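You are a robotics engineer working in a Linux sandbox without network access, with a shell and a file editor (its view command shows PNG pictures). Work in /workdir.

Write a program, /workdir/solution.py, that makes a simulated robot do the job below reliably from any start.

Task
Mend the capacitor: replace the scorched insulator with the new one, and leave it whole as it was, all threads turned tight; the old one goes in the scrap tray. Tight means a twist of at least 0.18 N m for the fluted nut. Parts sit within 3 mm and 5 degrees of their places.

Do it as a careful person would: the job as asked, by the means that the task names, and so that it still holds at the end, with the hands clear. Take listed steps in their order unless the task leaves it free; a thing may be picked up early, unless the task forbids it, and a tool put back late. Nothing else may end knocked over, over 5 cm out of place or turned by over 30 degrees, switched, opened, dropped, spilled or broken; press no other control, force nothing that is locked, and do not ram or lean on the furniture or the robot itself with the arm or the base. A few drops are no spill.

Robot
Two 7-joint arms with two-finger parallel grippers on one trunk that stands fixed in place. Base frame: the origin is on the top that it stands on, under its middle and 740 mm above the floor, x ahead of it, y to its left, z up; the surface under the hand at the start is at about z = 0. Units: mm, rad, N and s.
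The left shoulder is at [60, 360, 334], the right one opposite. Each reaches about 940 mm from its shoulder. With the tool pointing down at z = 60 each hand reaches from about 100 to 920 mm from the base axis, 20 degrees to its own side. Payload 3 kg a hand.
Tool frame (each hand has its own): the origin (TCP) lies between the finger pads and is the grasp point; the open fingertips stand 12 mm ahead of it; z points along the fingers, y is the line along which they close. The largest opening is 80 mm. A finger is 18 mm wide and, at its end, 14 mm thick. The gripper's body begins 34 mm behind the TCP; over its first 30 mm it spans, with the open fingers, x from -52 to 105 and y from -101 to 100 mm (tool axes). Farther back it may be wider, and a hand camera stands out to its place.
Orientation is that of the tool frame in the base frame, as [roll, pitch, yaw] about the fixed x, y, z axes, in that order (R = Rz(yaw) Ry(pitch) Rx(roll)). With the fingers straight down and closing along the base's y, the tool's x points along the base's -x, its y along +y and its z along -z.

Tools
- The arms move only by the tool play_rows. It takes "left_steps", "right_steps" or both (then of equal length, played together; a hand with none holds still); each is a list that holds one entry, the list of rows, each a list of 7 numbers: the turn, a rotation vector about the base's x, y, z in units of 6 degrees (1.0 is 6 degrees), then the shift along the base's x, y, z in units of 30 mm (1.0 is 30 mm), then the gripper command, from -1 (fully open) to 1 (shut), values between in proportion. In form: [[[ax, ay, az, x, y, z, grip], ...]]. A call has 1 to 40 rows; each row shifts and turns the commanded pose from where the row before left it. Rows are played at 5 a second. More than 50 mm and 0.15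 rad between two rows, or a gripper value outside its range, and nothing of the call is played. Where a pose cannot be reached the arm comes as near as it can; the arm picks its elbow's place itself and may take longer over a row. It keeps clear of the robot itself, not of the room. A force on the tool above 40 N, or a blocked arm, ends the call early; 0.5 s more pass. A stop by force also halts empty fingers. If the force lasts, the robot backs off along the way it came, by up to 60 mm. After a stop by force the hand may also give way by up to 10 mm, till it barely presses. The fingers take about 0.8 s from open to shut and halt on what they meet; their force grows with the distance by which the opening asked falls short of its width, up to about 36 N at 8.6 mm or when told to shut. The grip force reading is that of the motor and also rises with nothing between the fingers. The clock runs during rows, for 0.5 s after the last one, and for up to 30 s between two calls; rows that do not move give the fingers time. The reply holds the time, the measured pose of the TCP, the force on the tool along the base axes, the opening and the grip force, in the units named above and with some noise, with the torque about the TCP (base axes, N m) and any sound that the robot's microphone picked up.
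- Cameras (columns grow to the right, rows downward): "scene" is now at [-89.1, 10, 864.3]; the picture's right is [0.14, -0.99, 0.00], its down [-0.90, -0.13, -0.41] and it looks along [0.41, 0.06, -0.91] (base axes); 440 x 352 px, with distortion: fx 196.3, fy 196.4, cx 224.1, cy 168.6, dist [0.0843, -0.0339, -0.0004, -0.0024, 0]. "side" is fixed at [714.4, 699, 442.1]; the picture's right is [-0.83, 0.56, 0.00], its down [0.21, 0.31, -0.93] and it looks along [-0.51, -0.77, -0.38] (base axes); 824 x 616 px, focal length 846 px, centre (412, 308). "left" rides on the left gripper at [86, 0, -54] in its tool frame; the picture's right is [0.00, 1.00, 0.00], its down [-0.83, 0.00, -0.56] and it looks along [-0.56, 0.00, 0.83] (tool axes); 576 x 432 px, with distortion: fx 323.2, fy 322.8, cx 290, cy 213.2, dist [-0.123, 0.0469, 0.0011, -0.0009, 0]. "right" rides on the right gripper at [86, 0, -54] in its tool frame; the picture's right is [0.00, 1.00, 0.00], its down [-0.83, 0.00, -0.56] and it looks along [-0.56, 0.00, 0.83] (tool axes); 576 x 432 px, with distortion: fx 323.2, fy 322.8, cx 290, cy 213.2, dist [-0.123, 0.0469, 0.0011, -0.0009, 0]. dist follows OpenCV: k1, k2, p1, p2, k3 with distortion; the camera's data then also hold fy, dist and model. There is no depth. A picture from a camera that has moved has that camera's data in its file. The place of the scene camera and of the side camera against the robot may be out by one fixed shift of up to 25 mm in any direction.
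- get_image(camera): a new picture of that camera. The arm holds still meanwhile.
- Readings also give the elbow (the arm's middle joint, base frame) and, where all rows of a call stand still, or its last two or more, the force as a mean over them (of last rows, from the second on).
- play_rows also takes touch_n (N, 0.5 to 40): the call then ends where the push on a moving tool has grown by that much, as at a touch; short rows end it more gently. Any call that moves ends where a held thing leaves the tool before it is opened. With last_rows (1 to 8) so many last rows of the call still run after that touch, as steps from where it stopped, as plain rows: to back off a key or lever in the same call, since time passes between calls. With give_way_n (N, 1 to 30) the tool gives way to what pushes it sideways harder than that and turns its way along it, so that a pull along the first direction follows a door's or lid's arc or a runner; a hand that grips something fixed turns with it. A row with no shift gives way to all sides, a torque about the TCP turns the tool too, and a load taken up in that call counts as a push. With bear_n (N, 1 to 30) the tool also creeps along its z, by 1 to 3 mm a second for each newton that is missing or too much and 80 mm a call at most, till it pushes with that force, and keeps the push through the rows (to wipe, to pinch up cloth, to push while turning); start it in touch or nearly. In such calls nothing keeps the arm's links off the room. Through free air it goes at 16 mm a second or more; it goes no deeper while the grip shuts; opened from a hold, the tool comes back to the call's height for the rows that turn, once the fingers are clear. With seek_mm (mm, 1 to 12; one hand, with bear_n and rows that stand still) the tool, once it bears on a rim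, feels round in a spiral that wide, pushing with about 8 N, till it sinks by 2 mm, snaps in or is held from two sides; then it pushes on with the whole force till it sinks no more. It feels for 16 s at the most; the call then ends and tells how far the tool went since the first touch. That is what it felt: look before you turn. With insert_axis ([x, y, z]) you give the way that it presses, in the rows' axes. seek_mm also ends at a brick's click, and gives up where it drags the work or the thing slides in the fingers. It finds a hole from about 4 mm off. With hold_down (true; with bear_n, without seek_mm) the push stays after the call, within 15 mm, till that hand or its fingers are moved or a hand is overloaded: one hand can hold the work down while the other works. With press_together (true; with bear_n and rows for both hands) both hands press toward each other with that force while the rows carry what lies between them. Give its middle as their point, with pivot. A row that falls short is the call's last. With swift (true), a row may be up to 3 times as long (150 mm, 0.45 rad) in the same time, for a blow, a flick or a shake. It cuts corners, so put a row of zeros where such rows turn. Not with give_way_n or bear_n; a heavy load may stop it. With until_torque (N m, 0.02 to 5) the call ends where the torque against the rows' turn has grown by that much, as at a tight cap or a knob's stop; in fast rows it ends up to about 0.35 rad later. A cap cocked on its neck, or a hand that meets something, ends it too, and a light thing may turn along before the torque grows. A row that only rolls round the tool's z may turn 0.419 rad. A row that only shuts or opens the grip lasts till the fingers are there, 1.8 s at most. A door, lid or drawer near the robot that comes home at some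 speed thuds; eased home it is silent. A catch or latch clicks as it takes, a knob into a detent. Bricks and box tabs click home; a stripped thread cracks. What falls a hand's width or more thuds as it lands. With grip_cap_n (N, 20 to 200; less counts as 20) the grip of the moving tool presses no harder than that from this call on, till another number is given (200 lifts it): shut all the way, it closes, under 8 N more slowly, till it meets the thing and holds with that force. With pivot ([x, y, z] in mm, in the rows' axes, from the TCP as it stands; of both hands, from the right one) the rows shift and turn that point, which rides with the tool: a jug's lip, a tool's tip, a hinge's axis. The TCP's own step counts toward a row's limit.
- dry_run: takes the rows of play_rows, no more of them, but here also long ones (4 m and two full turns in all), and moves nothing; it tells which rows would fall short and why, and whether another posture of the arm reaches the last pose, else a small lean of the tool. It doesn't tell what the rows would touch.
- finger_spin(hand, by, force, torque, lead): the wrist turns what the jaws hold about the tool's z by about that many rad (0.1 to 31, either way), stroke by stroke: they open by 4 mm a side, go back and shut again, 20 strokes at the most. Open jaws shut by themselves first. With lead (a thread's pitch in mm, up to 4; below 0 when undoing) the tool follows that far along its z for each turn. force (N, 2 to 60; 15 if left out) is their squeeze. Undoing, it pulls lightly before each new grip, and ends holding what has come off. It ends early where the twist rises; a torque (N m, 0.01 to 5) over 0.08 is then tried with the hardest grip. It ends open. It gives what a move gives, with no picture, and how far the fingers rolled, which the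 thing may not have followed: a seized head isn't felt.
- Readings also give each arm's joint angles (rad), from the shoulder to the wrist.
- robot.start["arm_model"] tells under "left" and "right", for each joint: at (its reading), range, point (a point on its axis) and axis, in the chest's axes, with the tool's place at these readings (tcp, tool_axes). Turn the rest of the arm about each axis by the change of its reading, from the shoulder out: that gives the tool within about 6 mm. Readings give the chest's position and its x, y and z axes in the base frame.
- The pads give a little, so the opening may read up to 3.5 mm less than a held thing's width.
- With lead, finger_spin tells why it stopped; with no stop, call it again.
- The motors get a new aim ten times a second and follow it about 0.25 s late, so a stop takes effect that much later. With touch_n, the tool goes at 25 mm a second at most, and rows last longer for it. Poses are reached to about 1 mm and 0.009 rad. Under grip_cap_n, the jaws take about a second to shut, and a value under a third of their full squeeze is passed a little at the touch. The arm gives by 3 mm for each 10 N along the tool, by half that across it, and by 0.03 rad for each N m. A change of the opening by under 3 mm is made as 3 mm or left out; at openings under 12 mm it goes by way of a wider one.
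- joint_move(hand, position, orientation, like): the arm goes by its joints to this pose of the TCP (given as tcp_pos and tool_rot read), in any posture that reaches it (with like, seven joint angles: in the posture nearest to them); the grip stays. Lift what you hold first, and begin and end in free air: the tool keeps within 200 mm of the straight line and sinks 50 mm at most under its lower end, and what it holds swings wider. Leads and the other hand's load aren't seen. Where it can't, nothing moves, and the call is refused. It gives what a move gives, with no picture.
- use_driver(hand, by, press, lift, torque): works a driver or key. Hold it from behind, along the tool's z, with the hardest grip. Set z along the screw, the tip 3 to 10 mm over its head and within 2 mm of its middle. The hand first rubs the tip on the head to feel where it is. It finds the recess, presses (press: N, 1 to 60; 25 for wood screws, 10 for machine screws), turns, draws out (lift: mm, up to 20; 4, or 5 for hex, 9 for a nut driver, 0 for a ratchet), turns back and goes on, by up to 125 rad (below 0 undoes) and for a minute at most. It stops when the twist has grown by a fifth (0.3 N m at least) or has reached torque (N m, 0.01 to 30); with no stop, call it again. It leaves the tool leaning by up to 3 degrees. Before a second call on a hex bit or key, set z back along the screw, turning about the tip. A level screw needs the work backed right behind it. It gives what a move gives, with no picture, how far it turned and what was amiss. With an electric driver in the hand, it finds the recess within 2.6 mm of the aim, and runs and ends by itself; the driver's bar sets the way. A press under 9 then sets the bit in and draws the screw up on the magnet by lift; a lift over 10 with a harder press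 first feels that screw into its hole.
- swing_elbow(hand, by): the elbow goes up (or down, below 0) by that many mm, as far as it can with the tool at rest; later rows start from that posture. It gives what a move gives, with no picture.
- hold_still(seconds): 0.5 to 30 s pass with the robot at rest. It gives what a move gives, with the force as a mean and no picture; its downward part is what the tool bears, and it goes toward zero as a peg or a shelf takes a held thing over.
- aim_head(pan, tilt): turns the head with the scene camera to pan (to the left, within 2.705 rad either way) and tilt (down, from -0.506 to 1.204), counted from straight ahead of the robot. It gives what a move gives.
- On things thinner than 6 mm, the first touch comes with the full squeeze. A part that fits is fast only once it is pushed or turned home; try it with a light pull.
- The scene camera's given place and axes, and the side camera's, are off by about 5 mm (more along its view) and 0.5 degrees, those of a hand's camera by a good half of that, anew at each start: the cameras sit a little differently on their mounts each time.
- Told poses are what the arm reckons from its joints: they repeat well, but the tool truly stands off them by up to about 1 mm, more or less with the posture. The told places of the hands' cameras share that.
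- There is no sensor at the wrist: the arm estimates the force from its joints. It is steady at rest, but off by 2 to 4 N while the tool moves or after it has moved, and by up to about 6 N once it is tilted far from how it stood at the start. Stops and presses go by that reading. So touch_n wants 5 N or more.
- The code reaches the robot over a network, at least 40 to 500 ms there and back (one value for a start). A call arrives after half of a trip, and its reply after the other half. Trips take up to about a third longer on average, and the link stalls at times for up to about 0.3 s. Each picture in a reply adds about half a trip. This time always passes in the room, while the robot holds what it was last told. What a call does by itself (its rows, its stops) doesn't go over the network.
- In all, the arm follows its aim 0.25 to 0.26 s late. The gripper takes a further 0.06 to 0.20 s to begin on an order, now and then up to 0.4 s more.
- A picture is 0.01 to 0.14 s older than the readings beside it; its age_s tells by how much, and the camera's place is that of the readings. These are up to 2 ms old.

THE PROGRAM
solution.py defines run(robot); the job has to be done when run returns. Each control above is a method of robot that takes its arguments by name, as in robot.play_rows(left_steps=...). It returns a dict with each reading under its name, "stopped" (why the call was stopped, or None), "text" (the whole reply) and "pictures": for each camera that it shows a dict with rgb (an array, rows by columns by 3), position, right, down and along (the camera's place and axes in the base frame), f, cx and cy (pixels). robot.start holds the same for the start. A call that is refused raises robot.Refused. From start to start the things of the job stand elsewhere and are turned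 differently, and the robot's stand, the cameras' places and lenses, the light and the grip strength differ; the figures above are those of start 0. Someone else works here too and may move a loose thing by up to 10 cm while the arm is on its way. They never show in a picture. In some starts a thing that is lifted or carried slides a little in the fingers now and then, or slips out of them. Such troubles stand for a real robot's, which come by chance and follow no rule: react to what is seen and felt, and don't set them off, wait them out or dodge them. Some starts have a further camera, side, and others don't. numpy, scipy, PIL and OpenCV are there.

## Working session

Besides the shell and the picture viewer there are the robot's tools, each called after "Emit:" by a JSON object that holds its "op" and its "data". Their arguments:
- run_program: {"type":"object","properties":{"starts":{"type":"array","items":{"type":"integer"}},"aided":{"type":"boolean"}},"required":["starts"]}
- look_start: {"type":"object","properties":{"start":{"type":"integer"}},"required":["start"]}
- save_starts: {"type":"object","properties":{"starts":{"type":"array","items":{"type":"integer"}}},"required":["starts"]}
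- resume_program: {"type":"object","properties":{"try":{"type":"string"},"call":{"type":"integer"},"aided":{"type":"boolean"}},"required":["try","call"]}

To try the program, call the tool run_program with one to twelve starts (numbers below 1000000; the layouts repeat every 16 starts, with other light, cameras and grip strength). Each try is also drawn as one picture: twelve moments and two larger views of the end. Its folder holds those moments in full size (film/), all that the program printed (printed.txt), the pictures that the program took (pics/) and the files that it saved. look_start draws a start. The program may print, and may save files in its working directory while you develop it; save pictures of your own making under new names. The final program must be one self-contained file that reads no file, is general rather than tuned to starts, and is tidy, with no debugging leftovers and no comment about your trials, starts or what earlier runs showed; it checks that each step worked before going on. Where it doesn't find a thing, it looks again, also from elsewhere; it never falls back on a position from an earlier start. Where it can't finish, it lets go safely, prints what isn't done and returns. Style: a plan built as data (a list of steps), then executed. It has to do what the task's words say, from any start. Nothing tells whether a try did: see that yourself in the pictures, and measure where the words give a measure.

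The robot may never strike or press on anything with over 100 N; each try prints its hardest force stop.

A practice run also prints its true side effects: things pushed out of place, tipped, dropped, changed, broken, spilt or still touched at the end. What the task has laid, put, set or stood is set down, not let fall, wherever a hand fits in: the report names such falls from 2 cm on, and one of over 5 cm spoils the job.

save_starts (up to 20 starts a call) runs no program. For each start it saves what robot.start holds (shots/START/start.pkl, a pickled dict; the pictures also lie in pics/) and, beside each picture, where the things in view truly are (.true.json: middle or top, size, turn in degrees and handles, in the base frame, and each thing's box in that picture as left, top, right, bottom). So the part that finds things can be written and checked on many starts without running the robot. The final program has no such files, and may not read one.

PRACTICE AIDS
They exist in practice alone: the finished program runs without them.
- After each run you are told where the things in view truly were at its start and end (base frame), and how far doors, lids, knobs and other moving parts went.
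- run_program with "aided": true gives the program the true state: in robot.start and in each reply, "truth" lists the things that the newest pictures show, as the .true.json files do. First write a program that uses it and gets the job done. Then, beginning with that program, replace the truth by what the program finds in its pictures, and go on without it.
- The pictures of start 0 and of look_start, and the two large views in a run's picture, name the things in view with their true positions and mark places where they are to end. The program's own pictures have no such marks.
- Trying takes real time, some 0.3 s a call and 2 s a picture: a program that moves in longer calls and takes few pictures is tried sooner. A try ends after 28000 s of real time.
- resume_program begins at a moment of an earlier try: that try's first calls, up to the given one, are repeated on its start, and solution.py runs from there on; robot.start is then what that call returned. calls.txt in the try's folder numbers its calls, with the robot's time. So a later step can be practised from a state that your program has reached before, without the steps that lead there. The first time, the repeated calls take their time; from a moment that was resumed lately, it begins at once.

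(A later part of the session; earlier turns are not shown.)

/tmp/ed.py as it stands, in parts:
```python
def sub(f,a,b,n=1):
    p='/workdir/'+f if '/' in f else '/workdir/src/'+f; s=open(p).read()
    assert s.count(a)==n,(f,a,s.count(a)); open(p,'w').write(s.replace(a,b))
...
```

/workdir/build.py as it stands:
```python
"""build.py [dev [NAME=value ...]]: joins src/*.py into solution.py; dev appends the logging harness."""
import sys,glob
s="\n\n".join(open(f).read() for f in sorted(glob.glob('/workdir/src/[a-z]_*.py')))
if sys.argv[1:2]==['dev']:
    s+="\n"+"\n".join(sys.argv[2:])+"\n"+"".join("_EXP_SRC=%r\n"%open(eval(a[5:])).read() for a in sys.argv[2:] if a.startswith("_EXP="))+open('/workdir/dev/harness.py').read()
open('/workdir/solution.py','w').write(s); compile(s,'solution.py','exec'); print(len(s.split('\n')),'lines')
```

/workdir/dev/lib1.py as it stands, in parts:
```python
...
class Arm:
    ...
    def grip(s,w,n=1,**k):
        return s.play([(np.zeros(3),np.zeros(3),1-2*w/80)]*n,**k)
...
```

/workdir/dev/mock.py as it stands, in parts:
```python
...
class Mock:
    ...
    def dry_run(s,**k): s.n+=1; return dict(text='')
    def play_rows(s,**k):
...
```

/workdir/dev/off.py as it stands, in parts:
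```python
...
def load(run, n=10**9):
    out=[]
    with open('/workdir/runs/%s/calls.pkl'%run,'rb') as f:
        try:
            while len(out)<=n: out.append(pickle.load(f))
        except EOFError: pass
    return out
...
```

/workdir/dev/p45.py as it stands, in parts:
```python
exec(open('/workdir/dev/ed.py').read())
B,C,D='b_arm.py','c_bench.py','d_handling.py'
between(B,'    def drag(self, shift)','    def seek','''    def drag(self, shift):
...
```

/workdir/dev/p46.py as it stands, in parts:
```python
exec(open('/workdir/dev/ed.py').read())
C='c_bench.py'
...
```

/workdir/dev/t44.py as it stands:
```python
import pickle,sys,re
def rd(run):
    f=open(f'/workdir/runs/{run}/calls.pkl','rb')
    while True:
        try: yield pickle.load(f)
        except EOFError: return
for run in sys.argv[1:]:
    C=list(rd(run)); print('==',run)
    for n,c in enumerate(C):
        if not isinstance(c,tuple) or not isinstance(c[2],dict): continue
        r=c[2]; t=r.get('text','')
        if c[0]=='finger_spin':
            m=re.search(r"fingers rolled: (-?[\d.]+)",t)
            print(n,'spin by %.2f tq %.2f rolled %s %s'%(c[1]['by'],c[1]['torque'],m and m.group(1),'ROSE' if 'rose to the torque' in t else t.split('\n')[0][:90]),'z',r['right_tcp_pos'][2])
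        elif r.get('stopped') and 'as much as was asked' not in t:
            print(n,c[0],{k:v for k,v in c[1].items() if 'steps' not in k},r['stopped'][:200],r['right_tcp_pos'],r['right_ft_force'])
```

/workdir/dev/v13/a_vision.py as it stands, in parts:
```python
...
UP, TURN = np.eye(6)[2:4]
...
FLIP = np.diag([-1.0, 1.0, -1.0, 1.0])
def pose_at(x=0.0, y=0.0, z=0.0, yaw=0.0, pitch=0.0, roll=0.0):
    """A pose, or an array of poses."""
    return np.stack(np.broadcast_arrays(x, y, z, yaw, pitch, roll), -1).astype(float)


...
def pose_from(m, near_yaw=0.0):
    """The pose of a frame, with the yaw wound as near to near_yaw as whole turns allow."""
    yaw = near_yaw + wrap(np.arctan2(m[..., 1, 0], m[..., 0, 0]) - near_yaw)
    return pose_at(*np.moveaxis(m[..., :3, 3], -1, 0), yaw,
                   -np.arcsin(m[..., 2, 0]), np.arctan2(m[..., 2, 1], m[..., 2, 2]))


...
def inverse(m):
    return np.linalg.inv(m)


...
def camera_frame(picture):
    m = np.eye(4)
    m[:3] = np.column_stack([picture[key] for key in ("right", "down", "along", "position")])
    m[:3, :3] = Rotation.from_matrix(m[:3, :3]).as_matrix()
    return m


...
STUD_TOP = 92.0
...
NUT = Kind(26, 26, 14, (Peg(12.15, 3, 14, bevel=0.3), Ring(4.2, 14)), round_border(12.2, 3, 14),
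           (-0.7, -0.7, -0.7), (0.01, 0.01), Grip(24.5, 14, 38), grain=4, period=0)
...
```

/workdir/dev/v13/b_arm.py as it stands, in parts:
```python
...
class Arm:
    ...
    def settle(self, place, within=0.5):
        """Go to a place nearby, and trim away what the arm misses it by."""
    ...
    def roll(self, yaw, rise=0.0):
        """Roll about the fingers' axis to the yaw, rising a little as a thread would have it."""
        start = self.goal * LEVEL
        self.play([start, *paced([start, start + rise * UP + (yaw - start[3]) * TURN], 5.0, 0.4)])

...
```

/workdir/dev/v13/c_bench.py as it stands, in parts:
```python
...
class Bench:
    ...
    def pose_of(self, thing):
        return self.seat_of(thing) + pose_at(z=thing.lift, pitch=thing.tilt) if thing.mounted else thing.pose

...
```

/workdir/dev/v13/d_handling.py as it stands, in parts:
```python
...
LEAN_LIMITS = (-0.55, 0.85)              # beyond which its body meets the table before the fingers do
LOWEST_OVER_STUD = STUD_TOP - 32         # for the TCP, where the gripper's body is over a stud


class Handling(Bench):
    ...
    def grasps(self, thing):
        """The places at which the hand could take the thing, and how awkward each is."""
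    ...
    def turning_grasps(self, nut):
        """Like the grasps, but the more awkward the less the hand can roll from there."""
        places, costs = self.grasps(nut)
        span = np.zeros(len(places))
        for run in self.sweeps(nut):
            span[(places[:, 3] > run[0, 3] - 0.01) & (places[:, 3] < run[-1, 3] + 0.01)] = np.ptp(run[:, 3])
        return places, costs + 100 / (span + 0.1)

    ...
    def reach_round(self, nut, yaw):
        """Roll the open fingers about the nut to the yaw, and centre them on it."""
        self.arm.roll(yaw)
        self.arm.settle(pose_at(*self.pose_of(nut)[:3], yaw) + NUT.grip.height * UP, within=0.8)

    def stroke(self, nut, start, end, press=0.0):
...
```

View /tmp/m459.png

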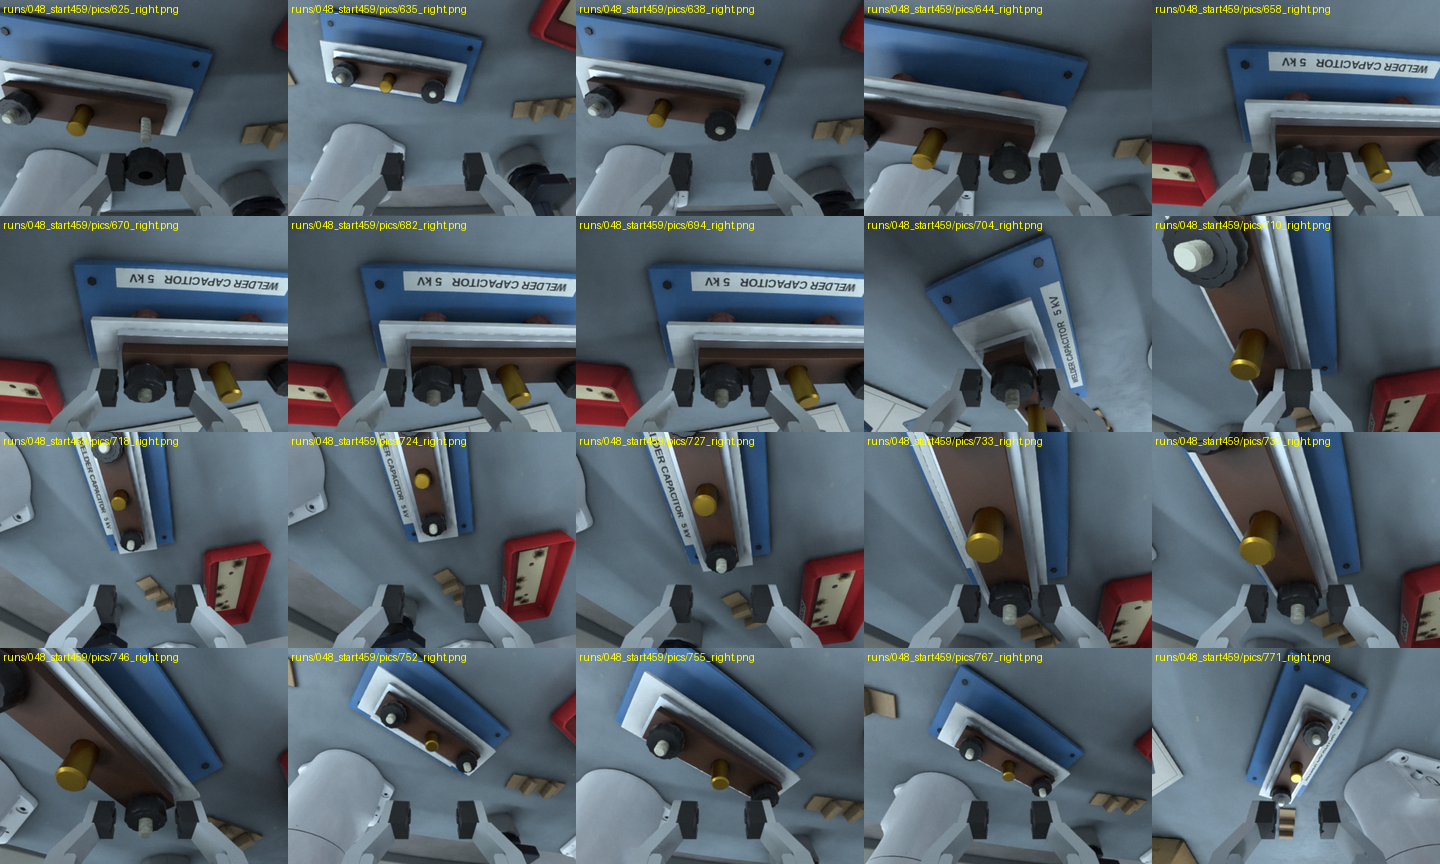

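View /tmp/m491.png

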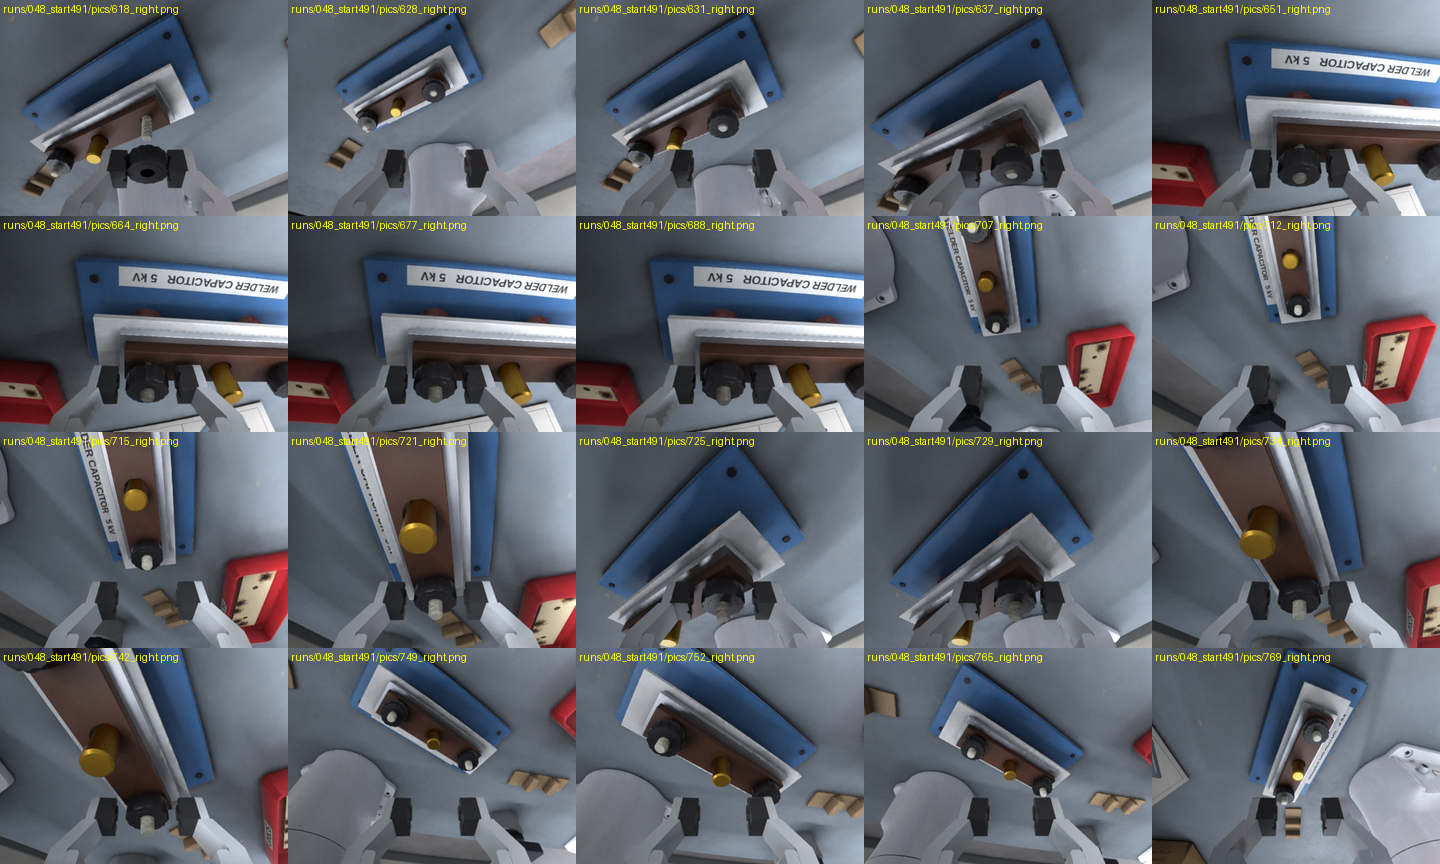

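```bash
cd /workdir; cat > dev/t46.py <<'EOF'
import json,glob,sys,numpy as np
exec(open('/workdir/src/a_vision.py').read())
np.set_printoptions(suppress=True,precision=2,linewidth=200)
run=sys.argv[1]
M=np.eye(4); M[:3]=np.column_stack([[0,1,0],[-.83,0,-.56],[-.56,0,.83],[86,0,-54]]); M[:3,:3]=Rotation.from_matrix(M[:3,:3]).as_matrix()
for f in sorted(glob.glob(f'/workdir/runs/{run}/pics/*_right.json'))[-int(sys.argv[2]):]:
    p=json.load(open(f)); print(f[-14:-11],pose_from(camera_frame(p)@inverse(M)@FLIP))
EOF
python3 dev/t46.py 048_start459 17; echo; python3 dev/t46.py 048_start491 17; sed -n 650,662p runs/048_start459/calls.txt | tr '\n' ';'; echo; sed -n 636,650p runs/048_start491/calls.txt | tr '\n' ';'
```

```text
644 [238.39 195.81  90.8    3.1   -0.     0.  ]
658 [239.05 196.22  88.84  -0.2   -0.01   0.  ]
670 [239.83 196.51  85.79  -0.19  -0.    -0.  ]
682 [238.14 196.24  83.92  -0.2   -0.     0.  ]
694 [238.37 196.27  83.25  -0.2   -0.    -0.  ]
704 [241.13 195.63  81.25   0.95  -0.01  -0.  ]
710 [238.76 197.43  81.45  -2.08  -0.     0.  ]
718 [239.95 196.79 177.41  -2.09  -0.01  -0.  ]
724 [215.04 186.64 178.    -2.11  -0.     0.  ]
727 [214.96 186.49 122.75  -2.11  -0.     0.  ]
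733 [214.76 186.82  82.51  -2.11  -0.     0.  ]
737 [215.46 187.28  83.03  -2.23  -0.     0.  ]
746 [214.57 185.99  83.51  -2.58  -0.     0.  ]
752 [232.13 232.84 178.23  -2.85   0.     0.  ]
755 [231.54 232.81 122.73  -2.85   0.     0.  ]
767 [266.86 271.24 168.74  -2.85  -0.     0.  ]
771 [235.47 225.93 169.1    1.65  -0.01  -0.  ]

637 [240.1  194.94  90.33   2.35  -0.     0.  ]
651 [238.57 195.31  86.05  -0.2   -0.     0.  ]
664 [237.88 195.33  84.88  -0.2   -0.     0.  ]
677 [238.8  195.29  84.11  -0.2   -0.     0.  ]
688 [238.76 195.    82.39  -0.21  -0.     0.01]
707 [239.33 195.28 177.35  -2.08  -0.    -0.  ]
712 [215.37 184.62 178.81  -2.08  -0.    -0.  ]
715 [215.16 184.79 122.56  -2.08  -0.01  -0.  ]
721 [215.04 184.76  83.38  -2.08  -0.    -0.  ]
725 [215.17 184.88  82.3    2.04  -0.01   0.  ]
729 [218.29 184.31  83.86   2.04  -0.01  -0.  ]
734 [215.71 185.18  83.73  -2.27  -0.     0.  ]
742 [215.67 185.    83.43  -2.34  -0.     0.  ]
749 [234.43 231.3  178.33  -2.88  -0.01  -0.  ]
752 [233.05 231.14 123.49  -2.88  -0.01  -0.  ]
765 [270.63 271.71 169.48  -2.85  -0.     0.  ]
769 [236.9  225.53 169.78   1.6   -0.01  -0.  ]
650 945.6 s play_rows;651 945.7 s get_image;652 948.5 s play_rows;653 949.4 s play_rows;654 950.3 s play_rows;655 951.1 s play_rows;656 953.6 s finger_spin;657 953.7 s get_image;658 955.8 s play_rows;659 957.0 s play_rows;660 957.4 s dry_run;661 958.7 s play_rows;662 958.9 s dry_run;
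636 902.5 s get_image;637 905.9 s play_rows;638 906.8 s play_rows;639 907.8 s play_rows;640 910.7 s play_rows;641 911.7 s play_rows;642 914.5 s play_rows;643 915.4 s play_rows;644 916.2 s play_rows;645 917.5 s play_rows;646 918.3 s play_rows;647 920.0 s play_rows;648 921.5 s play_rows;649 921.8 s dry_run;650 922.7 s play_rows;
```

```bash
cd /workdir; cat > solution.py <<'EOF'
import numpy as np, math
def show(r,tag):
    print(tag, r['right_tcp_pos'], r['right_tool_rot'], r['right_joint angles'], r['right_elbow'], r['right_ft_force'], [l for l in r['text'].split('\n') if 'allow' in l and 'right' in l or 'stopped' in l or 'reach' in l])
def run(robot):
    r=robot.start; show(r,'start')
    print(r.get('arm_model',{}).get('right',{}).get('range'))
    g=1-r['right_width']/40
    row=[0,0,0.37/math.radians(6),0,0,0,g]
    print(robot.dry_run(right_steps=[[row]*9])['text'][-400:])
    for i in range(9):
        r=robot.play_rows(right_steps=[[row]]); show(r,i)
EOF
python3 - <<'EOF'
import pickle
print(pickle.load(open('/workdir/runs/046_start411/calls.pkl','rb'))['arm_model']['right']['range'])
def rd(run):
    f=open(f'/workdir/runs/{run}/calls.pkl','rb')
    while True:
        try: yield pickle.load(f)
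        except EOFError: return
C=list(rd('046_start411'))
for n in range(590,660):
    c=C[n]; r=c[2]
    if c[0]=='play_rows' and len(c[1]['right_steps'][0])>6: print(n,len(c[1]['right_steps'][0]),r['right_tcp_pos'],r['right_joint angles'],r['right_elbow'],r['right_width'])
EOF
```

```text
[[-2.86234, 2.86234], [-1.72788, 1.72788], [-2.86234, 2.86234], [0.10472, 3.03687], [-2.86234, 2.86234], [-0.57596, 3.12414], [-3.64774, 2.07694]]
597 12 [232.2, 207.2, 130.8] [1.164, 0.421, 0.113, 2.058, -0.075, 0.67, -2.197] [132.0, -169.0, 588.9] 38.8
602 7 [232.9, 207.8, 96.7] [1.196, 0.49, 0.079, 2.053, -0.066, 0.604, -2.196] [135.1, -152.1, 573.9] 38.8
611 13 [233.6, 207.6, 90.0] [1.887, 0.613, -0.614, 2.03, 0.562, 0.665, 1.077] [31.8, -120.2, 554.0] 24.5
613 13 [232.5, 208.0, 88.2] [1.059, 0.518, 0.215, 2.049, -0.199, 0.593, -2.824] [156.0, -153.9, 568.9] 35.5
617 13 [233.1, 207.8, 88.3] [1.869, 0.609, -0.595, 2.03, 0.55, 0.66, 1.091] [35.0, -120.0, 554.1] 24.2
620 13 [232.7, 207.4, 87.3] [1.061, 0.52, 0.211, 2.049, -0.19, 0.59, -2.826] [156.1, -153.0, 568.2] 36.2
625 13 [232.8, 207.7, 88.0] [1.885, 0.616, -0.613, 2.026, 0.564, 0.67, 1.082] [31.9, -118.9, 553.1] 24.6
627 13 [234.0, 207.8, 86.9] [1.063, 0.522, 0.208, 2.047, -0.187, 0.592, -2.833] [156.0, -153.1, 568.1] 35.6
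630 13 [232.4, 207.9, 87.2] [1.868, 0.611, -0.593, 2.028, 0.553, 0.661, 1.089] [35.2, -120.0, 554.2] 24.1
633 13 [233.9, 207.7, 86.8] [1.042, 0.524, 0.229, 2.047, -0.202, 0.593, -2.82] [159.0, -154.1, 567.9] 36.1
636 13 [232.9, 207.7, 85.2] [1.869, 0.62, -0.595, 2.023, 0.555, 0.668, 1.086] [34.0, -118.1, 552.0] 24.7
638 13 [234.3, 208.2, 85.2] [1.044, 0.527, 0.227, 2.046, -0.213, 0.592, -2.817] [159.2, -152.9, 566.9] 35.8
641 13 [233.6, 207.6, 84.5] [1.869, 0.62, -0.595, 2.028, 0.562, 0.656, 1.086] [34.2, -118.0, 552.1] 24.5
644 13 [233.4, 207.7, 84.5] [1.04, 0.529, 0.23, 2.047, -0.211, 0.588, -2.813] [159.0, -153.0, 566.0] 35.5
647 13 [233.3, 207.6, 83.8] [1.868, 0.621, -0.593, 2.023, 0.555, 0.663, 1.087] [34.0, -117.0, 551.0] 24.2
649 13 [234.3, 207.2, 83.4] [1.035, 0.531, 0.234, 2.047, -0.211, 0.585, -2.817] [161.0, -153.0, 565.9] 36.2
651 13 [233.3, 207.5, 82.3] [1.868, 0.627, -0.593, 2.021, 0.559, 0.665, 1.084] [34.0, -117.0, 549.9] 24.7
654 13 [233.9, 207.1, 82.2] [1.042, 0.532, 0.227, 2.047, -0.216, 0.585, -2.813] [160.1, -152.1, 564.9] 35.8
658 7 [233.4, 207.2, 81.5] [0.735, 0.602, 0.534, 2.033, -0.51, 0.63, -2.623] [208.0, -169.0, 554.0] 38.4
```

Emit:
{"op": "resume_program", "data": {"try": "048_start491", "call": 641, "aided": true}}

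```text
start 491: the program ran to its end; ended at 921 s after 10 calls; force stops 0; side effects: hc nut1 is still touched; picture: runs/049_start491/film.png
truly, at the start (base frame, mm): capacitor chassis middle [233.0, 265.0, 46.0], turned -109.0 degrees; stand-off middle [250.0, 312.0, 28.0], turned -109.0 degrees; stand-off middle [217.0, 218.0, 28.0], turned -109.0 degrees; new insulator middle [154.0, -14.0, 25.0], turned -87.0 degrees; terminal plate middle [233.0, 265.0, 72.0], turned -109.0 degrees; clamp bridge middle [233.0, 265.0, 64.0], turned -109.0 degrees; fluted nut middle [250.0, 312.0, 76.0], turned -109.0 degrees; fluted nut middle [217.0, 218.0, 76.0], turned -109.0 degrees; scorched insulator middle [233.0, 265.0, 50.0], turned -109.0 degrees; scrap top [299.0, -68.0, 4.0], turned -107.0 degrees; leaflet middle [577.0, 166.0, 133.0], turned -80.0 degrees; plate rest middle [240.0, 500.0, 11.0], turned -90.0 degrees; scrap tray middle [299.0, -68.0, 18.0], turned -107.0 degrees
truly, at the end (base frame, mm): capacitor chassis middle [244.0, 246.0, 46.0], turned -109.0 degrees; stand-off middle [260.0, 293.0, 28.0], turned -109.0 degrees; stand-off middle [227.0, 199.0, 28.0], turned -109.0 degrees; new insulator middle [243.0, 247.0, 50.0], turned -109.0 degrees; terminal plate middle [244.0, 247.0, 72.0], turned -109.0 degrees; clamp bridge middle [243.0, 247.0, 64.0], turned -109.0 degrees; fluted nut middle [260.0, 293.0, 76.0], turned -158.0 degrees; fluted nut middle [227.0, 199.0, 76.0], turned -138.0 degrees; scorched insulator middle [300.0, -70.0, 7.0], turned -108.0 degrees; scrap top [300.0, -68.0, 4.0], turned -108.0 degrees; insulator rest middle [154.0, -14.0, 11.0], turned -87.0 degrees; scrap tray middle [300.0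, -68.0, 18.0], turned -108.0 degrees; plate rest middle [240.0, 500.0, 11.0], turned -90.0 degrees; leaflet middle [577.0, 166.0, 133.0], turned -80.0 degrees
start [240.2, 195.4, 81.3] [-3.142, 0.001, -2.901] [1.548, 0.522, -0.283, 2.084, 0.258, 0.567, 0.843] [88.2, -135.0, 568.9] [-0.7, -0.8, 1.6] ["right joints allow a turn about the tool's z of: [1.571, -5.236]"]
[[-2.86234, 2.86234], [-1.72788, 1.72788], [-2.86234, 2.86234], [0.10472, 3.03687], [-2.86234, 2.86234], [-0.57596, 3.12414], [-3.64774, 2.07694]]
every row is in reach
0 [239.0, 194.7, 81.5] [3.141, 0.002, -2.527] [1.499, 0.513, -0.232, 2.089, 0.213, 0.56, 0.499] [94.9, -137.0, 569.9] [-1.3, 0.8, -0.1] ["right joints allow a turn about the tool's z of: [1.92, -4.887]"]
1 [238.9, 195.1, 81.5] [3.141, 0.001, -2.154] [1.419, 0.504, -0.154, 2.089, 0.14, 0.555, 0.178] [107.0, -140.1, 570.8] [-1.7, 1.1, 0.5] ["right joints allow a turn about the tool's z of: [2.269, -4.538]"]
2 [239.4, 194.8, 81.3] [-3.14, 0.002, -1.782] [1.337, 0.501, -0.075, 2.091, 0.066, 0.55, -0.145] [118.2, -143.9, 571.9] [-1.2, 1.6, -0.4] ["right joints allow a turn about the tool's z of: [2.618, -4.189]"]
3 [237.5, 193.7, 80.1] [3.138, -0.005, -1.424] [1.288, 0.499, -0.026, 2.093, 0.026, 0.555, -0.476] [124.0, -146.0, 571.8] [-4.5, -2.9, 0.1] ["right joints allow a turn about the tool's z of: [2.967, -3.84]"]
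4 [241.8, 189.7, 79.9] [3.136, -0.009, -1.061] [1.204, 0.496, 0.045, 2.1, -0.049, 0.557, -0.794] [136.0, -150.9, 573.0] [0.4, -15.1, 3.1] ["right joints allow a turn about the tool's z of: [3.491, -3.491]"]
5 [244.3, 192.5, 80.5] [3.137, -0.009, -0.684] [1.121, 0.504, 0.126, 2.086, -0.124, 0.565, -1.122] [148.0, -153.0, 571.1] [-0.3, -1.2, -0.2] ["right joints allow a turn about the tool's z of: [3.84, -3.142]", 'stopped in row 1 (right hand): the held thing left the tool; the commanded pose is now the measured one']
6 [250.3, 191.2, 80.6] [3.139, -0.016, -0.324] [1.044, 0.511, 0.19, 2.086, -0.204, 0.565, -1.433] [160.0, -158.0, 570.2] [11.4, -3.2, 0.8] ["right joints allow a turn about the tool's z of: [4.189, -2.618]"]
7 [244.0, 193.5, 81.8] [3.141, -0.012, 0.059] [0.967, 0.518, 0.276, 2.087, -0.276, 0.565, -1.758] [169.2, -162.0, 569.0] [1.9, 1.5, 3.0] ["right joints allow a turn about the tool's z of: [4.538, -2.269]"]
8 [248.4, 196.0, 82.7] [-3.14, -0.01, 0.417] [0.906, 0.532, 0.33, 2.073, -0.319, 0.574, -2.096] [179.0, -164.0, 566.9] [9.6, 11.3, -0.5] ["right joints allow a turn about the tool's z of: [4.887, -1.92]"]
```

```bash
cd /workdir; cat > /tmp/e1.py <<'EOF'
exec(open('/workdir/dev/ed.py').read())
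sub('d_handling.py','''LOWEST_OVER_STUD = STUD_TOP - 32         # for the TCP, where the gripper's body is over a stud
''','''LOWEST_OVER_STUD = STUD_TOP - 32         # for the TCP, where the gripper's body is over a stud
LOWEST_OVER_BRIDGE = 85.5                # for the TCP, where the fingertips swing over the bridge
''')
sub('d_handling.py','''        places, costs = self.grasps(nut)
        span = np.zeros(len(places))
''','''        places, costs = self.grasps(nut)
        places[:, 2], span = np.maximum(places[:, 2], LOWEST_OVER_BRIDGE), np.zeros(len(places))
''')
sub('d_handling.py','''        self.arm.roll(yaw)
        self.arm.settle(pose_at(*self.pose_of(nut)[:3], yaw) + NUT.grip.height * UP, within=0.8)
''','''        x, y, z = self.pose_of(nut)[:3]
        self.arm.roll(yaw)
        self.arm.settle(pose_at(x, y, max(z + NUT.grip.height, LOWEST_OVER_BRIDGE), yaw), within=0.8)
''')
EOF
python3 /tmp/e1.py; python3 build.py; grep -n "LOWEST_OVER_BRIDGE" solution.py; OMP_NUM_THREADS=1 timeout 500 python3 dev/mock.py 0 2 11 15 2>&1 | tail; grep -a "measure_lift" runs/046_start411/log.txt | tail -12 | cut -c1-220
```

```text
2085 lines
1427:LOWEST_OVER_BRIDGE = 85.5                # for the TCP, where the fingertips swing over the bridge
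1741:        places[:, 2], span = np.maximum(places[:, 2], LOWEST_OVER_BRIDGE), np.zeros(len(places))
1779:        self.arm.settle(pose_at(x, y, max(z + NUT.grip.height, LOWEST_OVER_BRIDGE), yaw), within=0.8)
0 ok calls 547 rows 2262 minclear 22 cpu 15
2 ok calls 543 rows 2197 minclear 4 cpu 15
11 ok calls 568 rows 2345 minclear 10 cpu 17
15 ok calls 569 rows 2354 minclear 0 cpu 19
 541  787.7 measure_lift(first nut) -> None 0.94[247.7 256.2 -0.8 4.401] 0.81[263.0 303.8 68.8 4.401] lift 0.62 TRUE d=[-1.   0.8] dz=-0 dyaw=0 tilt=0
 545  799.7 measure_lift(first nut) -> None 0.98[247.7 256.0 -0.7 4.400] 0.73[263.0 303.5 68.6 4.400] lift 0.27 TRUE d=[-1.   0.5] dz=-0 dyaw=0 tilt=0
 549  815.9 measure_lift(first nut) -> None 0.90[248.0 255.5 -0.1 4.401] 0.84[263.5 303.0 68.8 4.402] lift 0.00 TRUE d=[-0.5  0. ] dz=-0 dyaw=0 tilt=0
 557  836.9 measure_lift(first nut) -> None 0.90[263.6 303.0 69.1 4.400] 0.85[248.2 255.4 0.1 4.400] lift 0.00 TRUE d=[-0.4 -0. ] dz=0 dyaw=0 tilt=0
 606  892.9  measure_lift(second nut) -> None 0.92[247.8 255.5 -0.2 4.409] 0.87[232.9 207.8 76.3 4.409] lift 7.43 TRUE d=[-0.1 -0.2] dz=0 dyaw=0 tilt=0
 619  913.8  measure_lift(second nut) -> None 0.93[248.6 254.9 0.2 4.400] 0.90[233.2 207.3 74.9 4.400] lift 5.78 TRUE d=[ 0.2 -0.7] dz=-0 dyaw=0 tilt=0
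 632  936.6  measure_lift(second nut) -> None 0.93[248.9 255.1 -0.4 4.402] 0.88[233.6 207.5 72.7 4.402] lift 4.06 TRUE d=[ 0.6 -0.5] dz=-0 dyaw=0 tilt=0
 643  956.8  measure_lift(second nut) -> None 0.96[248.9 255.1 -0.1 4.402] 0.95[233.6 207.5 71.2 4.402] lift 2.34 TRUE d=[ 0.6 -0.5] dz=0 dyaw=0 tilt=0
 653  976.1  measure_lift(second nut) -> None 0.93[249.0 255.0 -0.1 4.404] 0.82[233.8 207.3 69.3 4.404] lift 0.41 TRUE d=[ 0.8 -0.7] dz=0 dyaw=0 tilt=0
 657  989.0 measure_lift(second nut) -> None 0.92[247.8 255.1 -0.2 4.407] 0.76[232.8 207.4 68.9 4.407] lift 0.12 TRUE d=[-0.2 -0.6] dz=-0 dyaw=0 tilt=0
 661 1006.3 measure_lift(second nut) -> None 0.93[248.4 255.3 -0.0 4.406] 0.89[233.3 207.6 69.0 4.406] lift 0.03 TRUE d=[ 0.3 -0.4] dz=0 dyaw=0 tilt=0
 669 1027.1 measure_lift(second nut) -> None 0.94[248.4 255.3 0.1 4.407] 0.80[233.4 207.6 69.0 4.407] lift 0.00 TRUE d=[ 0.4 -0.4] dz=0 dyaw=0 tilt=0
```

```bash
cd /workdir; python3 build.py dev
```

```text
2282 lines
```

Emit:
{"op": "run_program", "data": {"starts": [459,491,402,411,463,479], "aided": true}}

```text
start 459: the program ran to its end; ended at 1020 s after 687 calls; force stops 0; side effects: none; picture: runs/050_start459/film.png
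truly, at the start (base frame, mm): capacitor chassis middle [233.0, 265.0, 46.0], turned -109.0 degrees; stand-off middle [250.0, 312.0, 28.0], turned -109.0 degrees; stand-off middle [217.0, 218.0, 28.0], turned -109.0 degrees; lower plate middle [233.0, 265.0, 45.0], turned -109.0 degrees; new insulator middle [154.0, -14.0, 25.0], turned -87.0 degrees; terminal plate middle [233.0, 265.0, 72.0], turned -109.0 degrees; clamp bridge middle [233.0, 265.0, 64.0], turned -109.0 degrees; fluted nut middle [250.0, 312.0, 76.0], turned -109.0 degrees; fluted nut middle [217.0, 218.0, 76.0], turned -109.0 degrees; scorched insulator middle [233.0, 265.0, 50.0], turned -109.0 degrees; scrap top [299.0, -68.0, 4.0], turned -107.0 degrees; leaflet middle [577.0, 166.0, 133.0], turned -80.0 degrees; plate rest middle [240.0, 500.0, 11.0], turned -90.0 degrees; spares carton middle [650.0, 750.0, 85.0], turned -93.0 degrees
truly, at the end (base frame, mm): capacitor chassis middle [238.0, 260.0, 46.0], turned -104.0 degrees; stand-off middle [251.0, 309.0, 28.0], turned -104.0 degrees; stand-off middle [226.0, 212.0, 28.0], turned -104.0 degrees; lower plate middle [238.0, 260.0, 45.0], turned -104.0 degrees; new insulator middle [239.0, 261.0, 50.0], turned -104.0 degrees; terminal plate middle [238.0, 261.0, 72.0], turned -104.0 degrees; clamp bridge middle [238.0, 261.0, 64.0], turned -104.0 degrees; fluted nut middle [251.0, 309.0, 76.0], turned -161.0 degrees; fluted nut middle [226.0, 212.0, 76.0], turned -104.0 degrees; scorched insulator middle [304.0, -68.0, 7.0], turned -108.0 degrees; scrap top [302.0, -69.0, 4.0], turned -107.0 degrees; insulator rest middle [155.0, -14.0, 11.0], turned -87.0 degrees; leaflet middle [577.0, 166.0, 133.0], turned -80.0 degrees; plate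 rest middle [240.0, 500.0, 11.0], turned -90.0 degrees; scrap tray middle [302.0, -69.0, 18.0], turned -107.0 degrees
The capacitor is mended and the scorched insulator lies in the scrap tray.
calls 687 clock 1020 real 1318

start 491: the program ran to its end; ended at 1023 s after 700 calls; force stops 0; side effects: none; picture: runs/050_start491/film.png
truly, at the start (base frame, mm): capacitor chassis middle [233.0, 265.0, 46.0], turned -109.0 degrees; stand-off middle [250.0, 312.0, 28.0], turned -109.0 degrees; stand-off middle [217.0, 218.0, 28.0], turned -109.0 degrees; new insulator middle [154.0, -14.0, 25.0], turned -87.0 degrees; terminal plate middle [233.0, 265.0, 72.0], turned -109.0 degrees; clamp bridge middle [233.0, 265.0, 64.0], turned -109.0 degrees; fluted nut middle [250.0, 312.0, 76.0], turned -109.0 degrees; fluted nut middle [217.0, 218.0, 76.0], turned -109.0 degrees; scorched insulator middle [233.0, 265.0, 50.0], turned -109.0 degrees; scrap top [299.0, -68.0, 4.0], turned -107.0 degrees; leaflet middle [577.0, 166.0, 133.0], turned -80.0 degrees; plate rest middle [240.0, 500.0, 11.0], turned -90.0 degrees; scrap tray middle [299.0, -68.0, 18.0], turned -107.0 degrees
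truly, at the end (base frame, mm): capacitor chassis middle [240.0, 260.0, 46.0], turned -104.0 degrees; stand-off middle [252.0, 309.0, 28.0], turned -104.0 degrees; stand-off middle [227.0, 212.0, 28.0], turned -104.0 degrees; new insulator middle [240.0, 261.0, 50.0], turned -104.0 degrees; terminal plate middle [240.0, 261.0, 72.0], turned -104.0 degrees; clamp bridge middle [239.0, 261.0, 64.0], turned -104.0 degrees; fluted nut middle [252.0, 309.0, 76.0], turned -164.0 degrees; fluted nut middle [227.0, 212.0, 76.0], turned -93.0 degrees; scorched insulator middle [304.0, -68.0, 7.0], turned -107.0 degrees; scrap top [302.0, -69.0, 4.0], turned -107.0 degrees; insulator rest middle [154.0, -14.0, 11.0], turned -87.0 degrees; leaflet middle [577.0, 166.0, 133.0], turned -80.0 degrees; plate rest middle [240.0, 500.0, 11.0], turned -90.0 degrees; scrap tray middle [302.0, -69.0, 18.0], turned -107.0 degrees
The capacitor is mended and the scorched insulator lies in the scrap tray.
calls 700 clock 1022 real 1350

start 402: the program ran to its end; ended at 1079 s after 699 calls; force stops 0; side effects: none; picture: runs/050_start402/film.png
truly, at the start (base frame, mm): capacitor chassis middle [275.0, 159.0, 46.0], turned -32.0 degrees; stand-off middle [232.0, 185.0, 28.0], turned -32.0 degrees; stand-off middle [317.0, 133.0, 28.0], turned -32.0 degrees; new insulator middle [133.0, -87.0, 25.0], turned -75.0 degrees; terminal plate middle [275.0, 159.0, 72.0], turned -32.0 degrees; clamp bridge middle [275.0, 159.0, 64.0], turned -32.0 degrees; fluted nut middle [232.0, 185.0, 76.0], turned -32.0 degrees; fluted nut middle [317.0, 133.0, 76.0], turned -32.0 degrees; scorched insulator middle [275.0, 159.0, 50.0], turned -32.0 degrees; scrap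 top [314.0, -101.0, 4.0], turned -113.0 degrees; leaflet middle [585.0, 149.0, 133.0], turned -103.0 degrees; plate rest middle [240.0, 400.0, 11.0], turned -90.0 degrees; scrap tray middle [314.0, -101.0, 18.0], turned -113.0 degrees
truly, at the end (base frame, mm): capacitor chassis middle [274.0, 158.0, 46.0], turned -31.0 degrees; stand-off middle [231.0, 184.0, 28.0], turned -31.0 degrees; stand-off middle [317.0, 132.0, 28.0], turned -31.0 degrees; new insulator middle [274.0, 158.0, 50.0], turned -31.0 degrees; terminal plate middle [274.0, 158.0, 72.0], turned -32.0 degrees; clamp bridge middle [275.0, 157.0, 64.0], turned -31.0 degrees; fluted nut middle [232.0, 184.0, 76.0], turned -1.0 degrees; fluted nut middle [317.0, 132.0, 76.0], turned 56.0 degrees; scorched insulator middle [315.0, -97.0, 7.0], turned -112.0 degrees; scrap top [315.0, -101.0, 4.0], turned -113.0 degrees; leaflet middle [585.0, 149.0, 133.0], turned -103.0 degrees; scrap tray middle [315.0, -101.0, 18.0], turned -113.0 degrees; plate rest middle [240.0, 400.0, 11.0], turned -90.0 degrees; insulator rest middle [133.0, -87.0, 11.0], turned -75.0 degrees
put on first nut: the jaws did not shut on the first nut
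The capacitor is mended and the scorched insulator lies in the scrap tray.
calls 699 clock 1079 real 1389

start 411: the program ran to its end; ended at 1085 s after 694 calls; force stops 0; side effects: none; picture: runs/050_start411/film.png
truly, at the start (base frame, mm): capacitor chassis middle [233.0, 265.0, 46.0], turned -109.0 degrees; stand-off middle [250.0, 312.0, 28.0], turned -109.0 degrees; stand-off middle [217.0, 218.0, 28.0], turned -109.0 degrees; new insulator middle [154.0, -14.0, 25.0], turned -87.0 degrees; terminal plate middle [233.0, 265.0, 72.0], turned -109.0 degrees; clamp bridge middle [233.0, 265.0, 64.0], turned -109.0 degrees; fluted nut middle [250.0, 312.0, 76.0], turned -109.0 degrees; fluted nut middle [217.0, 218.0, 76.0], turned -109.0 degrees; scorched insulator middle [233.0, 265.0, 50.0], turned -109.0 degrees; scrap top [299.0, -68.0, 4.0], turned -107.0 degrees; leaflet middle [577.0, 166.0, 133.0], turned -80.0 degrees; plate rest middle [240.0, 500.0, 11.0], turned -90.0 degrees; spares carton middle [650.0, 750.0, 85.0], turned -93.0 degrees
truly, at the end (base frame, mm): capacitor chassis middle [235.0, 261.0, 46.0], turned -105.0 degrees; stand-off middle [248.0, 310.0, 28.0], turned -105.0 degrees; stand-off middle [222.0, 213.0, 28.0], turned -105.0 degrees; new insulator middle [235.0, 261.0, 50.0], turned -105.0 degrees; terminal plate middle [235.0, 262.0, 72.0], turned -106.0 degrees; clamp bridge middle [234.0, 262.0, 64.0], turned -105.0 degrees; fluted nut middle [248.0, 310.0, 76.0], turned -174.0 degrees; fluted nut middle [222.0, 213.0, 76.0], turned -89.0 degrees; scorched insulator middle [302.0, -66.0, 7.0], turned -107.0 degrees; scrap top [301.0, -68.0, 4.0], turned -107.0 degrees; insulator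 rest middle [155.0, -14.0, 11.0], turned -87.0 degrees; leaflet middle [577.0, 166.0, 133.0], turned -80.0 degrees; plate rest middle [240.0, 500.0, 11.0], turned -90.0 degrees; scrap tray middle [301.0, -68.0, 18.0], turned -107.0 degrees
The capacitor is mended and the scorched insulator lies in the scrap tray.
calls 694 clock 1085 real 1379

start 463: the program ran to its end; ended at 986 s after 693 calls; force stops 0; side effects: none; picture: runs/050_start463/film.png
truly, at the start (base frame, mm): capacitor chassis middle [121.0, 203.0, 46.0], turned -158.0 degrees; stand-off middle [167.0, 222.0, 28.0], turned -158.0 degrees; stand-off middle [75.0, 184.0, 28.0], turned -158.0 degrees; new insulator middle [174.0, -77.0, 25.0], turned -79.0 degrees; terminal plate middle [121.0, 203.0, 72.0], turned -158.0 degrees; clamp bridge middle [121.0, 203.0, 64.0], turned -158.0 degrees; fluted nut middle [167.0, 222.0, 76.0], turned -158.0 degrees; fluted nut middle [75.0, 184.0, 76.0], turned -158.0 degrees; scorched insulator middle [121.0, 203.0, 50.0], turned -158.0 degrees; scrap top [325.0, -104.0, 4.0], turned -103.0 degrees; leaflet middle [511.0, 267.0, 133.0], turned -87.0 degrees; scrap tray middle [325.0, -104.0, 18.0], turned -103.0 degrees; spares carton middle [600.0, 700.0, 85.0], turned -93.0 degrees; plate rest middle [190.0, 450.0, 11.0], turned -90.0 degrees; insulator rest middle [174.0, -77.0, 11.0], turned -79.0 degrees
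truly, at the end (base frame, mm): capacitor chassis middle [123.0, 198.0, 46.0], turned -163.0 degrees; stand-off middle [171.0, 213.0, 28.0], turned -163.0 degrees; stand-off middle [75.0, 184.0, 28.0], turned -163.0 degrees; new insulator middle [122.0, 198.0, 50.0], turned -163.0 degrees; terminal plate middle [122.0, 198.0, 72.0], turned -163.0 degrees; clamp bridge middle [122.0, 199.0, 64.0], turned -163.0 degrees; fluted nut middle [171.0, 213.0, 76.0], turned -121.0 degrees; fluted nut middle [75.0, 184.0, 76.0], turned -130.0 degrees; scorched insulator middle [325.0, -107.0, 7.0], turned 77.0 degrees; scrap top [325.0, -104.0, 4.0], turned -103.0 degrees; insulator rest middle [174.0, -77.0, 11.0], turned -79.0 degrees; leaflet middle [511.0, 267.0, 133.0], turned -87.0 degrees; plate rest middle [190.0, 450.0, 11.0], turned -90.0 degrees; scrap tray middle [325.0, -104.0, 18.0], turned -103.0 degrees
The capacitor is mended and the scorched insulator lies in the scrap tray.
calls 693 clock 986 real 1308

start 479: the program ran to its end; ended at 1277 s after 709 calls; force stops 0; side effects: none; picture: runs/050_start479/film.png
truly, at the start (base frame, mm): capacitor chassis middle [121.0, 203.0, 46.0], turned -158.0 degrees; stand-off middle [167.0, 222.0, 28.0], turned -158.0 degrees; stand-off middle [75.0, 184.0, 28.0], turned -158.0 degrees; new insulator middle [174.0, -77.0, 25.0], turned -79.0 degrees; terminal plate middle [121.0, 203.0, 72.0], turned -158.0 degrees; clamp bridge middle [121.0, 203.0, 64.0], turned -158.0 degrees; fluted nut middle [167.0, 222.0, 76.0], turned -158.0 degrees; fluted nut middle [75.0, 184.0, 76.0], turned -158.0 degrees; scorched insulator middle [121.0, 203.0, 50.0], turned -158.0 degrees; scrap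 top [325.0, -104.0, 4.0], turned -103.0 degrees; leaflet middle [511.0, 267.0, 133.0], turned -87.0 degrees; spares carton middle [600.0, 700.0, 85.0], turned -93.0 degrees; plate rest middle [190.0, 450.0, 11.0], turned -90.0 degrees; scrap tray middle [325.0, -104.0, 18.0], turned -103.0 degrees
truly, at the end (base frame, mm): capacitor chassis middle [121.0, 199.0, 46.0], turned -161.0 degrees; stand-off middle [168.0, 215.0, 28.0], turned -161.0 degrees; stand-off middle [73.0, 183.0, 28.0], turned -161.0 degrees; new insulator middle [121.0, 200.0, 50.0], turned -161.0 degrees; terminal plate middle [120.0, 199.0, 72.0], turned -161.0 degrees; clamp bridge middle [121.0, 199.0, 64.0], turned -161.0 degrees; fluted nut middle [168.0, 214.0, 76.0], turned -118.0 degrees; fluted nut middle [73.0, 183.0, 76.0], turned 108.0 degrees; scorched insulator middle [323.0, -106.0, 7.0], turned 77.0 degrees; scrap top [325.0, -104.0, 4.0], turned -103.0 degrees; insulator rest middle [174.0, -77.0, 11.0], turned -79.0 degrees; leaflet middle [511.0, 267.0, 133.0], turned -87.0 degrees; plate rest middle [190.0, 450.0, 11.0], turned -90.0 degrees
The capacitor is mended and the scorched insulator lies in the scrap tray.
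calls 709 clock 1276 real 1594
```

```bash
cd /workdir; python3 build.py; python3 dev/t44.py 050_start{459,491,402,411,463,479} | grep -v seek | awk '/==/{printf "\n%s: ",$2;next} /spin/{printf "[%s %s%s z%s] ",$6,$8,($9=="ROSE"?" R":""),$NF;next}{print}'; echo; n=$(grep -a -n "did not shut" runs/050_start402/log.txt | head -1 | cut -d: -f1); sed -n "$((n-14)),$((n+14))p" runs/050_start402/log.txt | cut -c1-210; echo; for s in 459 463; do grep -a -A22 "===== put back" runs/050_start$s/log.txt | grep -a "take_up\|sight\|choose" | cut -c1-220; done
```

```text
2085 lines

050_start459: [0.30 2.007 z83.8] [0.30 1.396 R z85.1] [0.30 0.017 R z85.3] [0.30 2.007 z84.1] [0.30 0.82 R z85.0] [0.30 0.017 R z85.6] 
050_start491: [0.30 2.007 z84.0] [0.30 1.065 R z84.5] [0.30 0.017 R z85.4] [0.30 0.297 R z84.7] [0.30 0.384 R z85.3] 
050_start402: [0.30 2.007 z84.9] [0.30 2.007 z84.9] [0.30 0.035 R z85.6] [0.30 0.367 R z85.5] [0.30 2.007 z85.0] [0.30 1.082 R z85.0] [0.30 2.007 z85.2] [0.30 2.007 z84.9] [0.30 0.209 R z85.7] [0.25 0.209 R z85.2] 
050_start411: [0.30 2.007 z84.9] [0.30 1.065 R z85.4] [0.30 0.035 R z85.2] [0.30 2.007 z84.3] [0.30 2.007 z84.9] [0.30 0.192 R z85.2] [0.30 0.297 R z85.3] 
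050_start463: [0.30 2.007 z84.0] [0.30 0.384 R z84.9] [0.30 0.017 R z85.7] [0.30 0.035 R z84.6] [0.30 0.035 R z85.6] 
050_start479: [0.30 2.007 z84.4] [0.30 2.007 z85.6] [0.30 0.192 R z85.7] [0.30 0.279 R z85.5] [0.30 2.007 z84.2] [0.30 2.007 z85.2] [0.30 0.035 R z85.8] [0.30 0.192 R z85.0] 
 420  591.4 in_place(clamp bridge,view) -> True 0.92[275.1 158.2 59.0 -0.538] seat [274.4 158.6 59.0 -0.539]TRUE d=[-0.6  0.6] dz=-0 dyaw=0 tilt=0
 420  591.4 ===== put on first nut real 734 cpu 35
 420  591.4 fetch(first nut)
 420  591.4  approach(first nut)
 421  591.4   choose(arr(4815, 6),arr(4815,),grip the first nut) -> [294.1 316.0 14.0 2.612] cheapest 0
 424  596.6   travel([294.1 316.0 109.0 2.612]) -> None at [294.6 316.7 108.8 2.612 0.002 -0.001] q [1.18, 0.78, 0.08, 1.49, -0.07, 0.87, -1.33]
 425  596.6   PIC right
 425  596.6   recognise(first nut,(view)) -> True 0.75[294.1 316.0 0.0 3.196] TRUE d=[ 0.1 -0. ] dz=0 dyaw=0 tilt=0
 427  601.4   feel(54.00) -> False at [294.6 316.8 53.7 2.612 0.002 -0.001] F [0.7, -3.7, 0.7]
 428  601.4   PIC right
 428  601.4   recognise(first nut,(view)) -> True 0.75[294.0 316.0 0.0 3.196] TRUE d=[-0.  0.] dz=0 dyaw=0 tilt=0
 431  604.5   settle([294.0 316.0 54.0 2.612]) -> None e [-0.3 -0.4 -0.2 -0.001 0.002 -0.002] trim [-0.0 -1.1 0.3 0.001]
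 432  606.6   feel(20.00) -> False at [293.7 315.9 20.5 2.612 0.002 -0.002] F [-0.9, -1.4, 1.2]
 433  608.1   feel(14.00,pace=2) -> False at [293.8 315.8 13.4 2.612 0.002 -0.001] F [-1.0, -1.6, 0.7]
 436  611.7  SETBACK the jaws did not shut on the first nut
 436  611.7 recover()
 437  613.2  feel(32.00,force=12) -> False at [293.9 315.9 32.3 2.620 0.002 -0.002] F [-1.0, -0.7, 0.4]
 438  614.7 fetch(first nut)
 438  614.7  approach(first nut)
 439  614.7   choose(arr(4815, 6),arr(4815,),grip the first nut) -> [294.0 316.0 14.0 2.612] cheapest 0
 442  618.0   travel([294.0 316.0 109.0 2.612]) -> None at [293.5 317.3 108.7 2.620 0.002 -0.002] q [1.18, 0.78, 0.08, 1.49, -0.08, 0.87, -1.34]
 443  618.0   PIC right
 443  618.0   UNEXPECTED fluted nut [360.0, 242.0, 7.0] yaw 26.0 tilt 0 was [116. 124.   7.]
 443  618.0   recognise(first nut,(view)) -> False 0.26[241.1 256.8 0.0 3.196] 0.23[227.2 363.9 0.0 3.196] TRUE d=[-66.  74.] dz=0 dyaw=0 tilt=0
 443  618.0   hunt(first nut)
 444  618.0    choose(arr(4000, 6),arr(4000,),look from) -> [342.8 305.2 260.0 2.922] cheapest 2
 446  621.4    travel([342.8 305.2 260.0 2.922]) -> None at [342.4 305.3 260.1 2.922 -0.004 -0.002] q [1.08, 0.62, 0.13, 1.37, -0.08, 1.16, -1.72]
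 447  621.4    PIC right
 447  621.4    recognise(first nut,(view),reach=200) -> True 0.90[359.6 242.7 -0.0 3.196] 0.48[355.8 250.3 0.0 3.196] TRUE d=[-0.4  0.7] dz=-0 dyaw=0 tilt=0

 659  982.1   choose(arr(321, 6),arr(321,),grip the capacitor) -> [252.4 245.6 83.5 3.505] cheapest 15
 673 1002.8  take_up(capacitor) -> None hold [0.2 0.0 -84.2 0.930 -0.001 -0.000] w 13.5 f 33.3
 677 1007.8  choose(arr(4000, 6),arr(4000,),look from) -> [271.8 271.6 170.0 3.442] cheapest 2
 682 1011.6 choose(arr(4000, 6),arr(4000,),look from) -> [228.5 226.8 170.0 1.296] cheapest 3
 666  948.5   choose(arr(321, 6),arr(321,),grip the capacitor) -> [142.3 147.7 83.5 2.477] cheapest 39
 679  969.3  take_up(capacitor) -> None hold [-0.1 -0.0 -82.6 1.035 0.005 0.000] w 13.4 f 33.0
 683  976.4  choose(arr(4000, 6),arr(4000,),look from) -> [149.7 177.7 170.0 2.505] cheapest 2
 688  979.9 choose(arr(4000, 6),arr(4000,),look from) -> [157.6 197.3 170.0 3.112] cheapest 29
```

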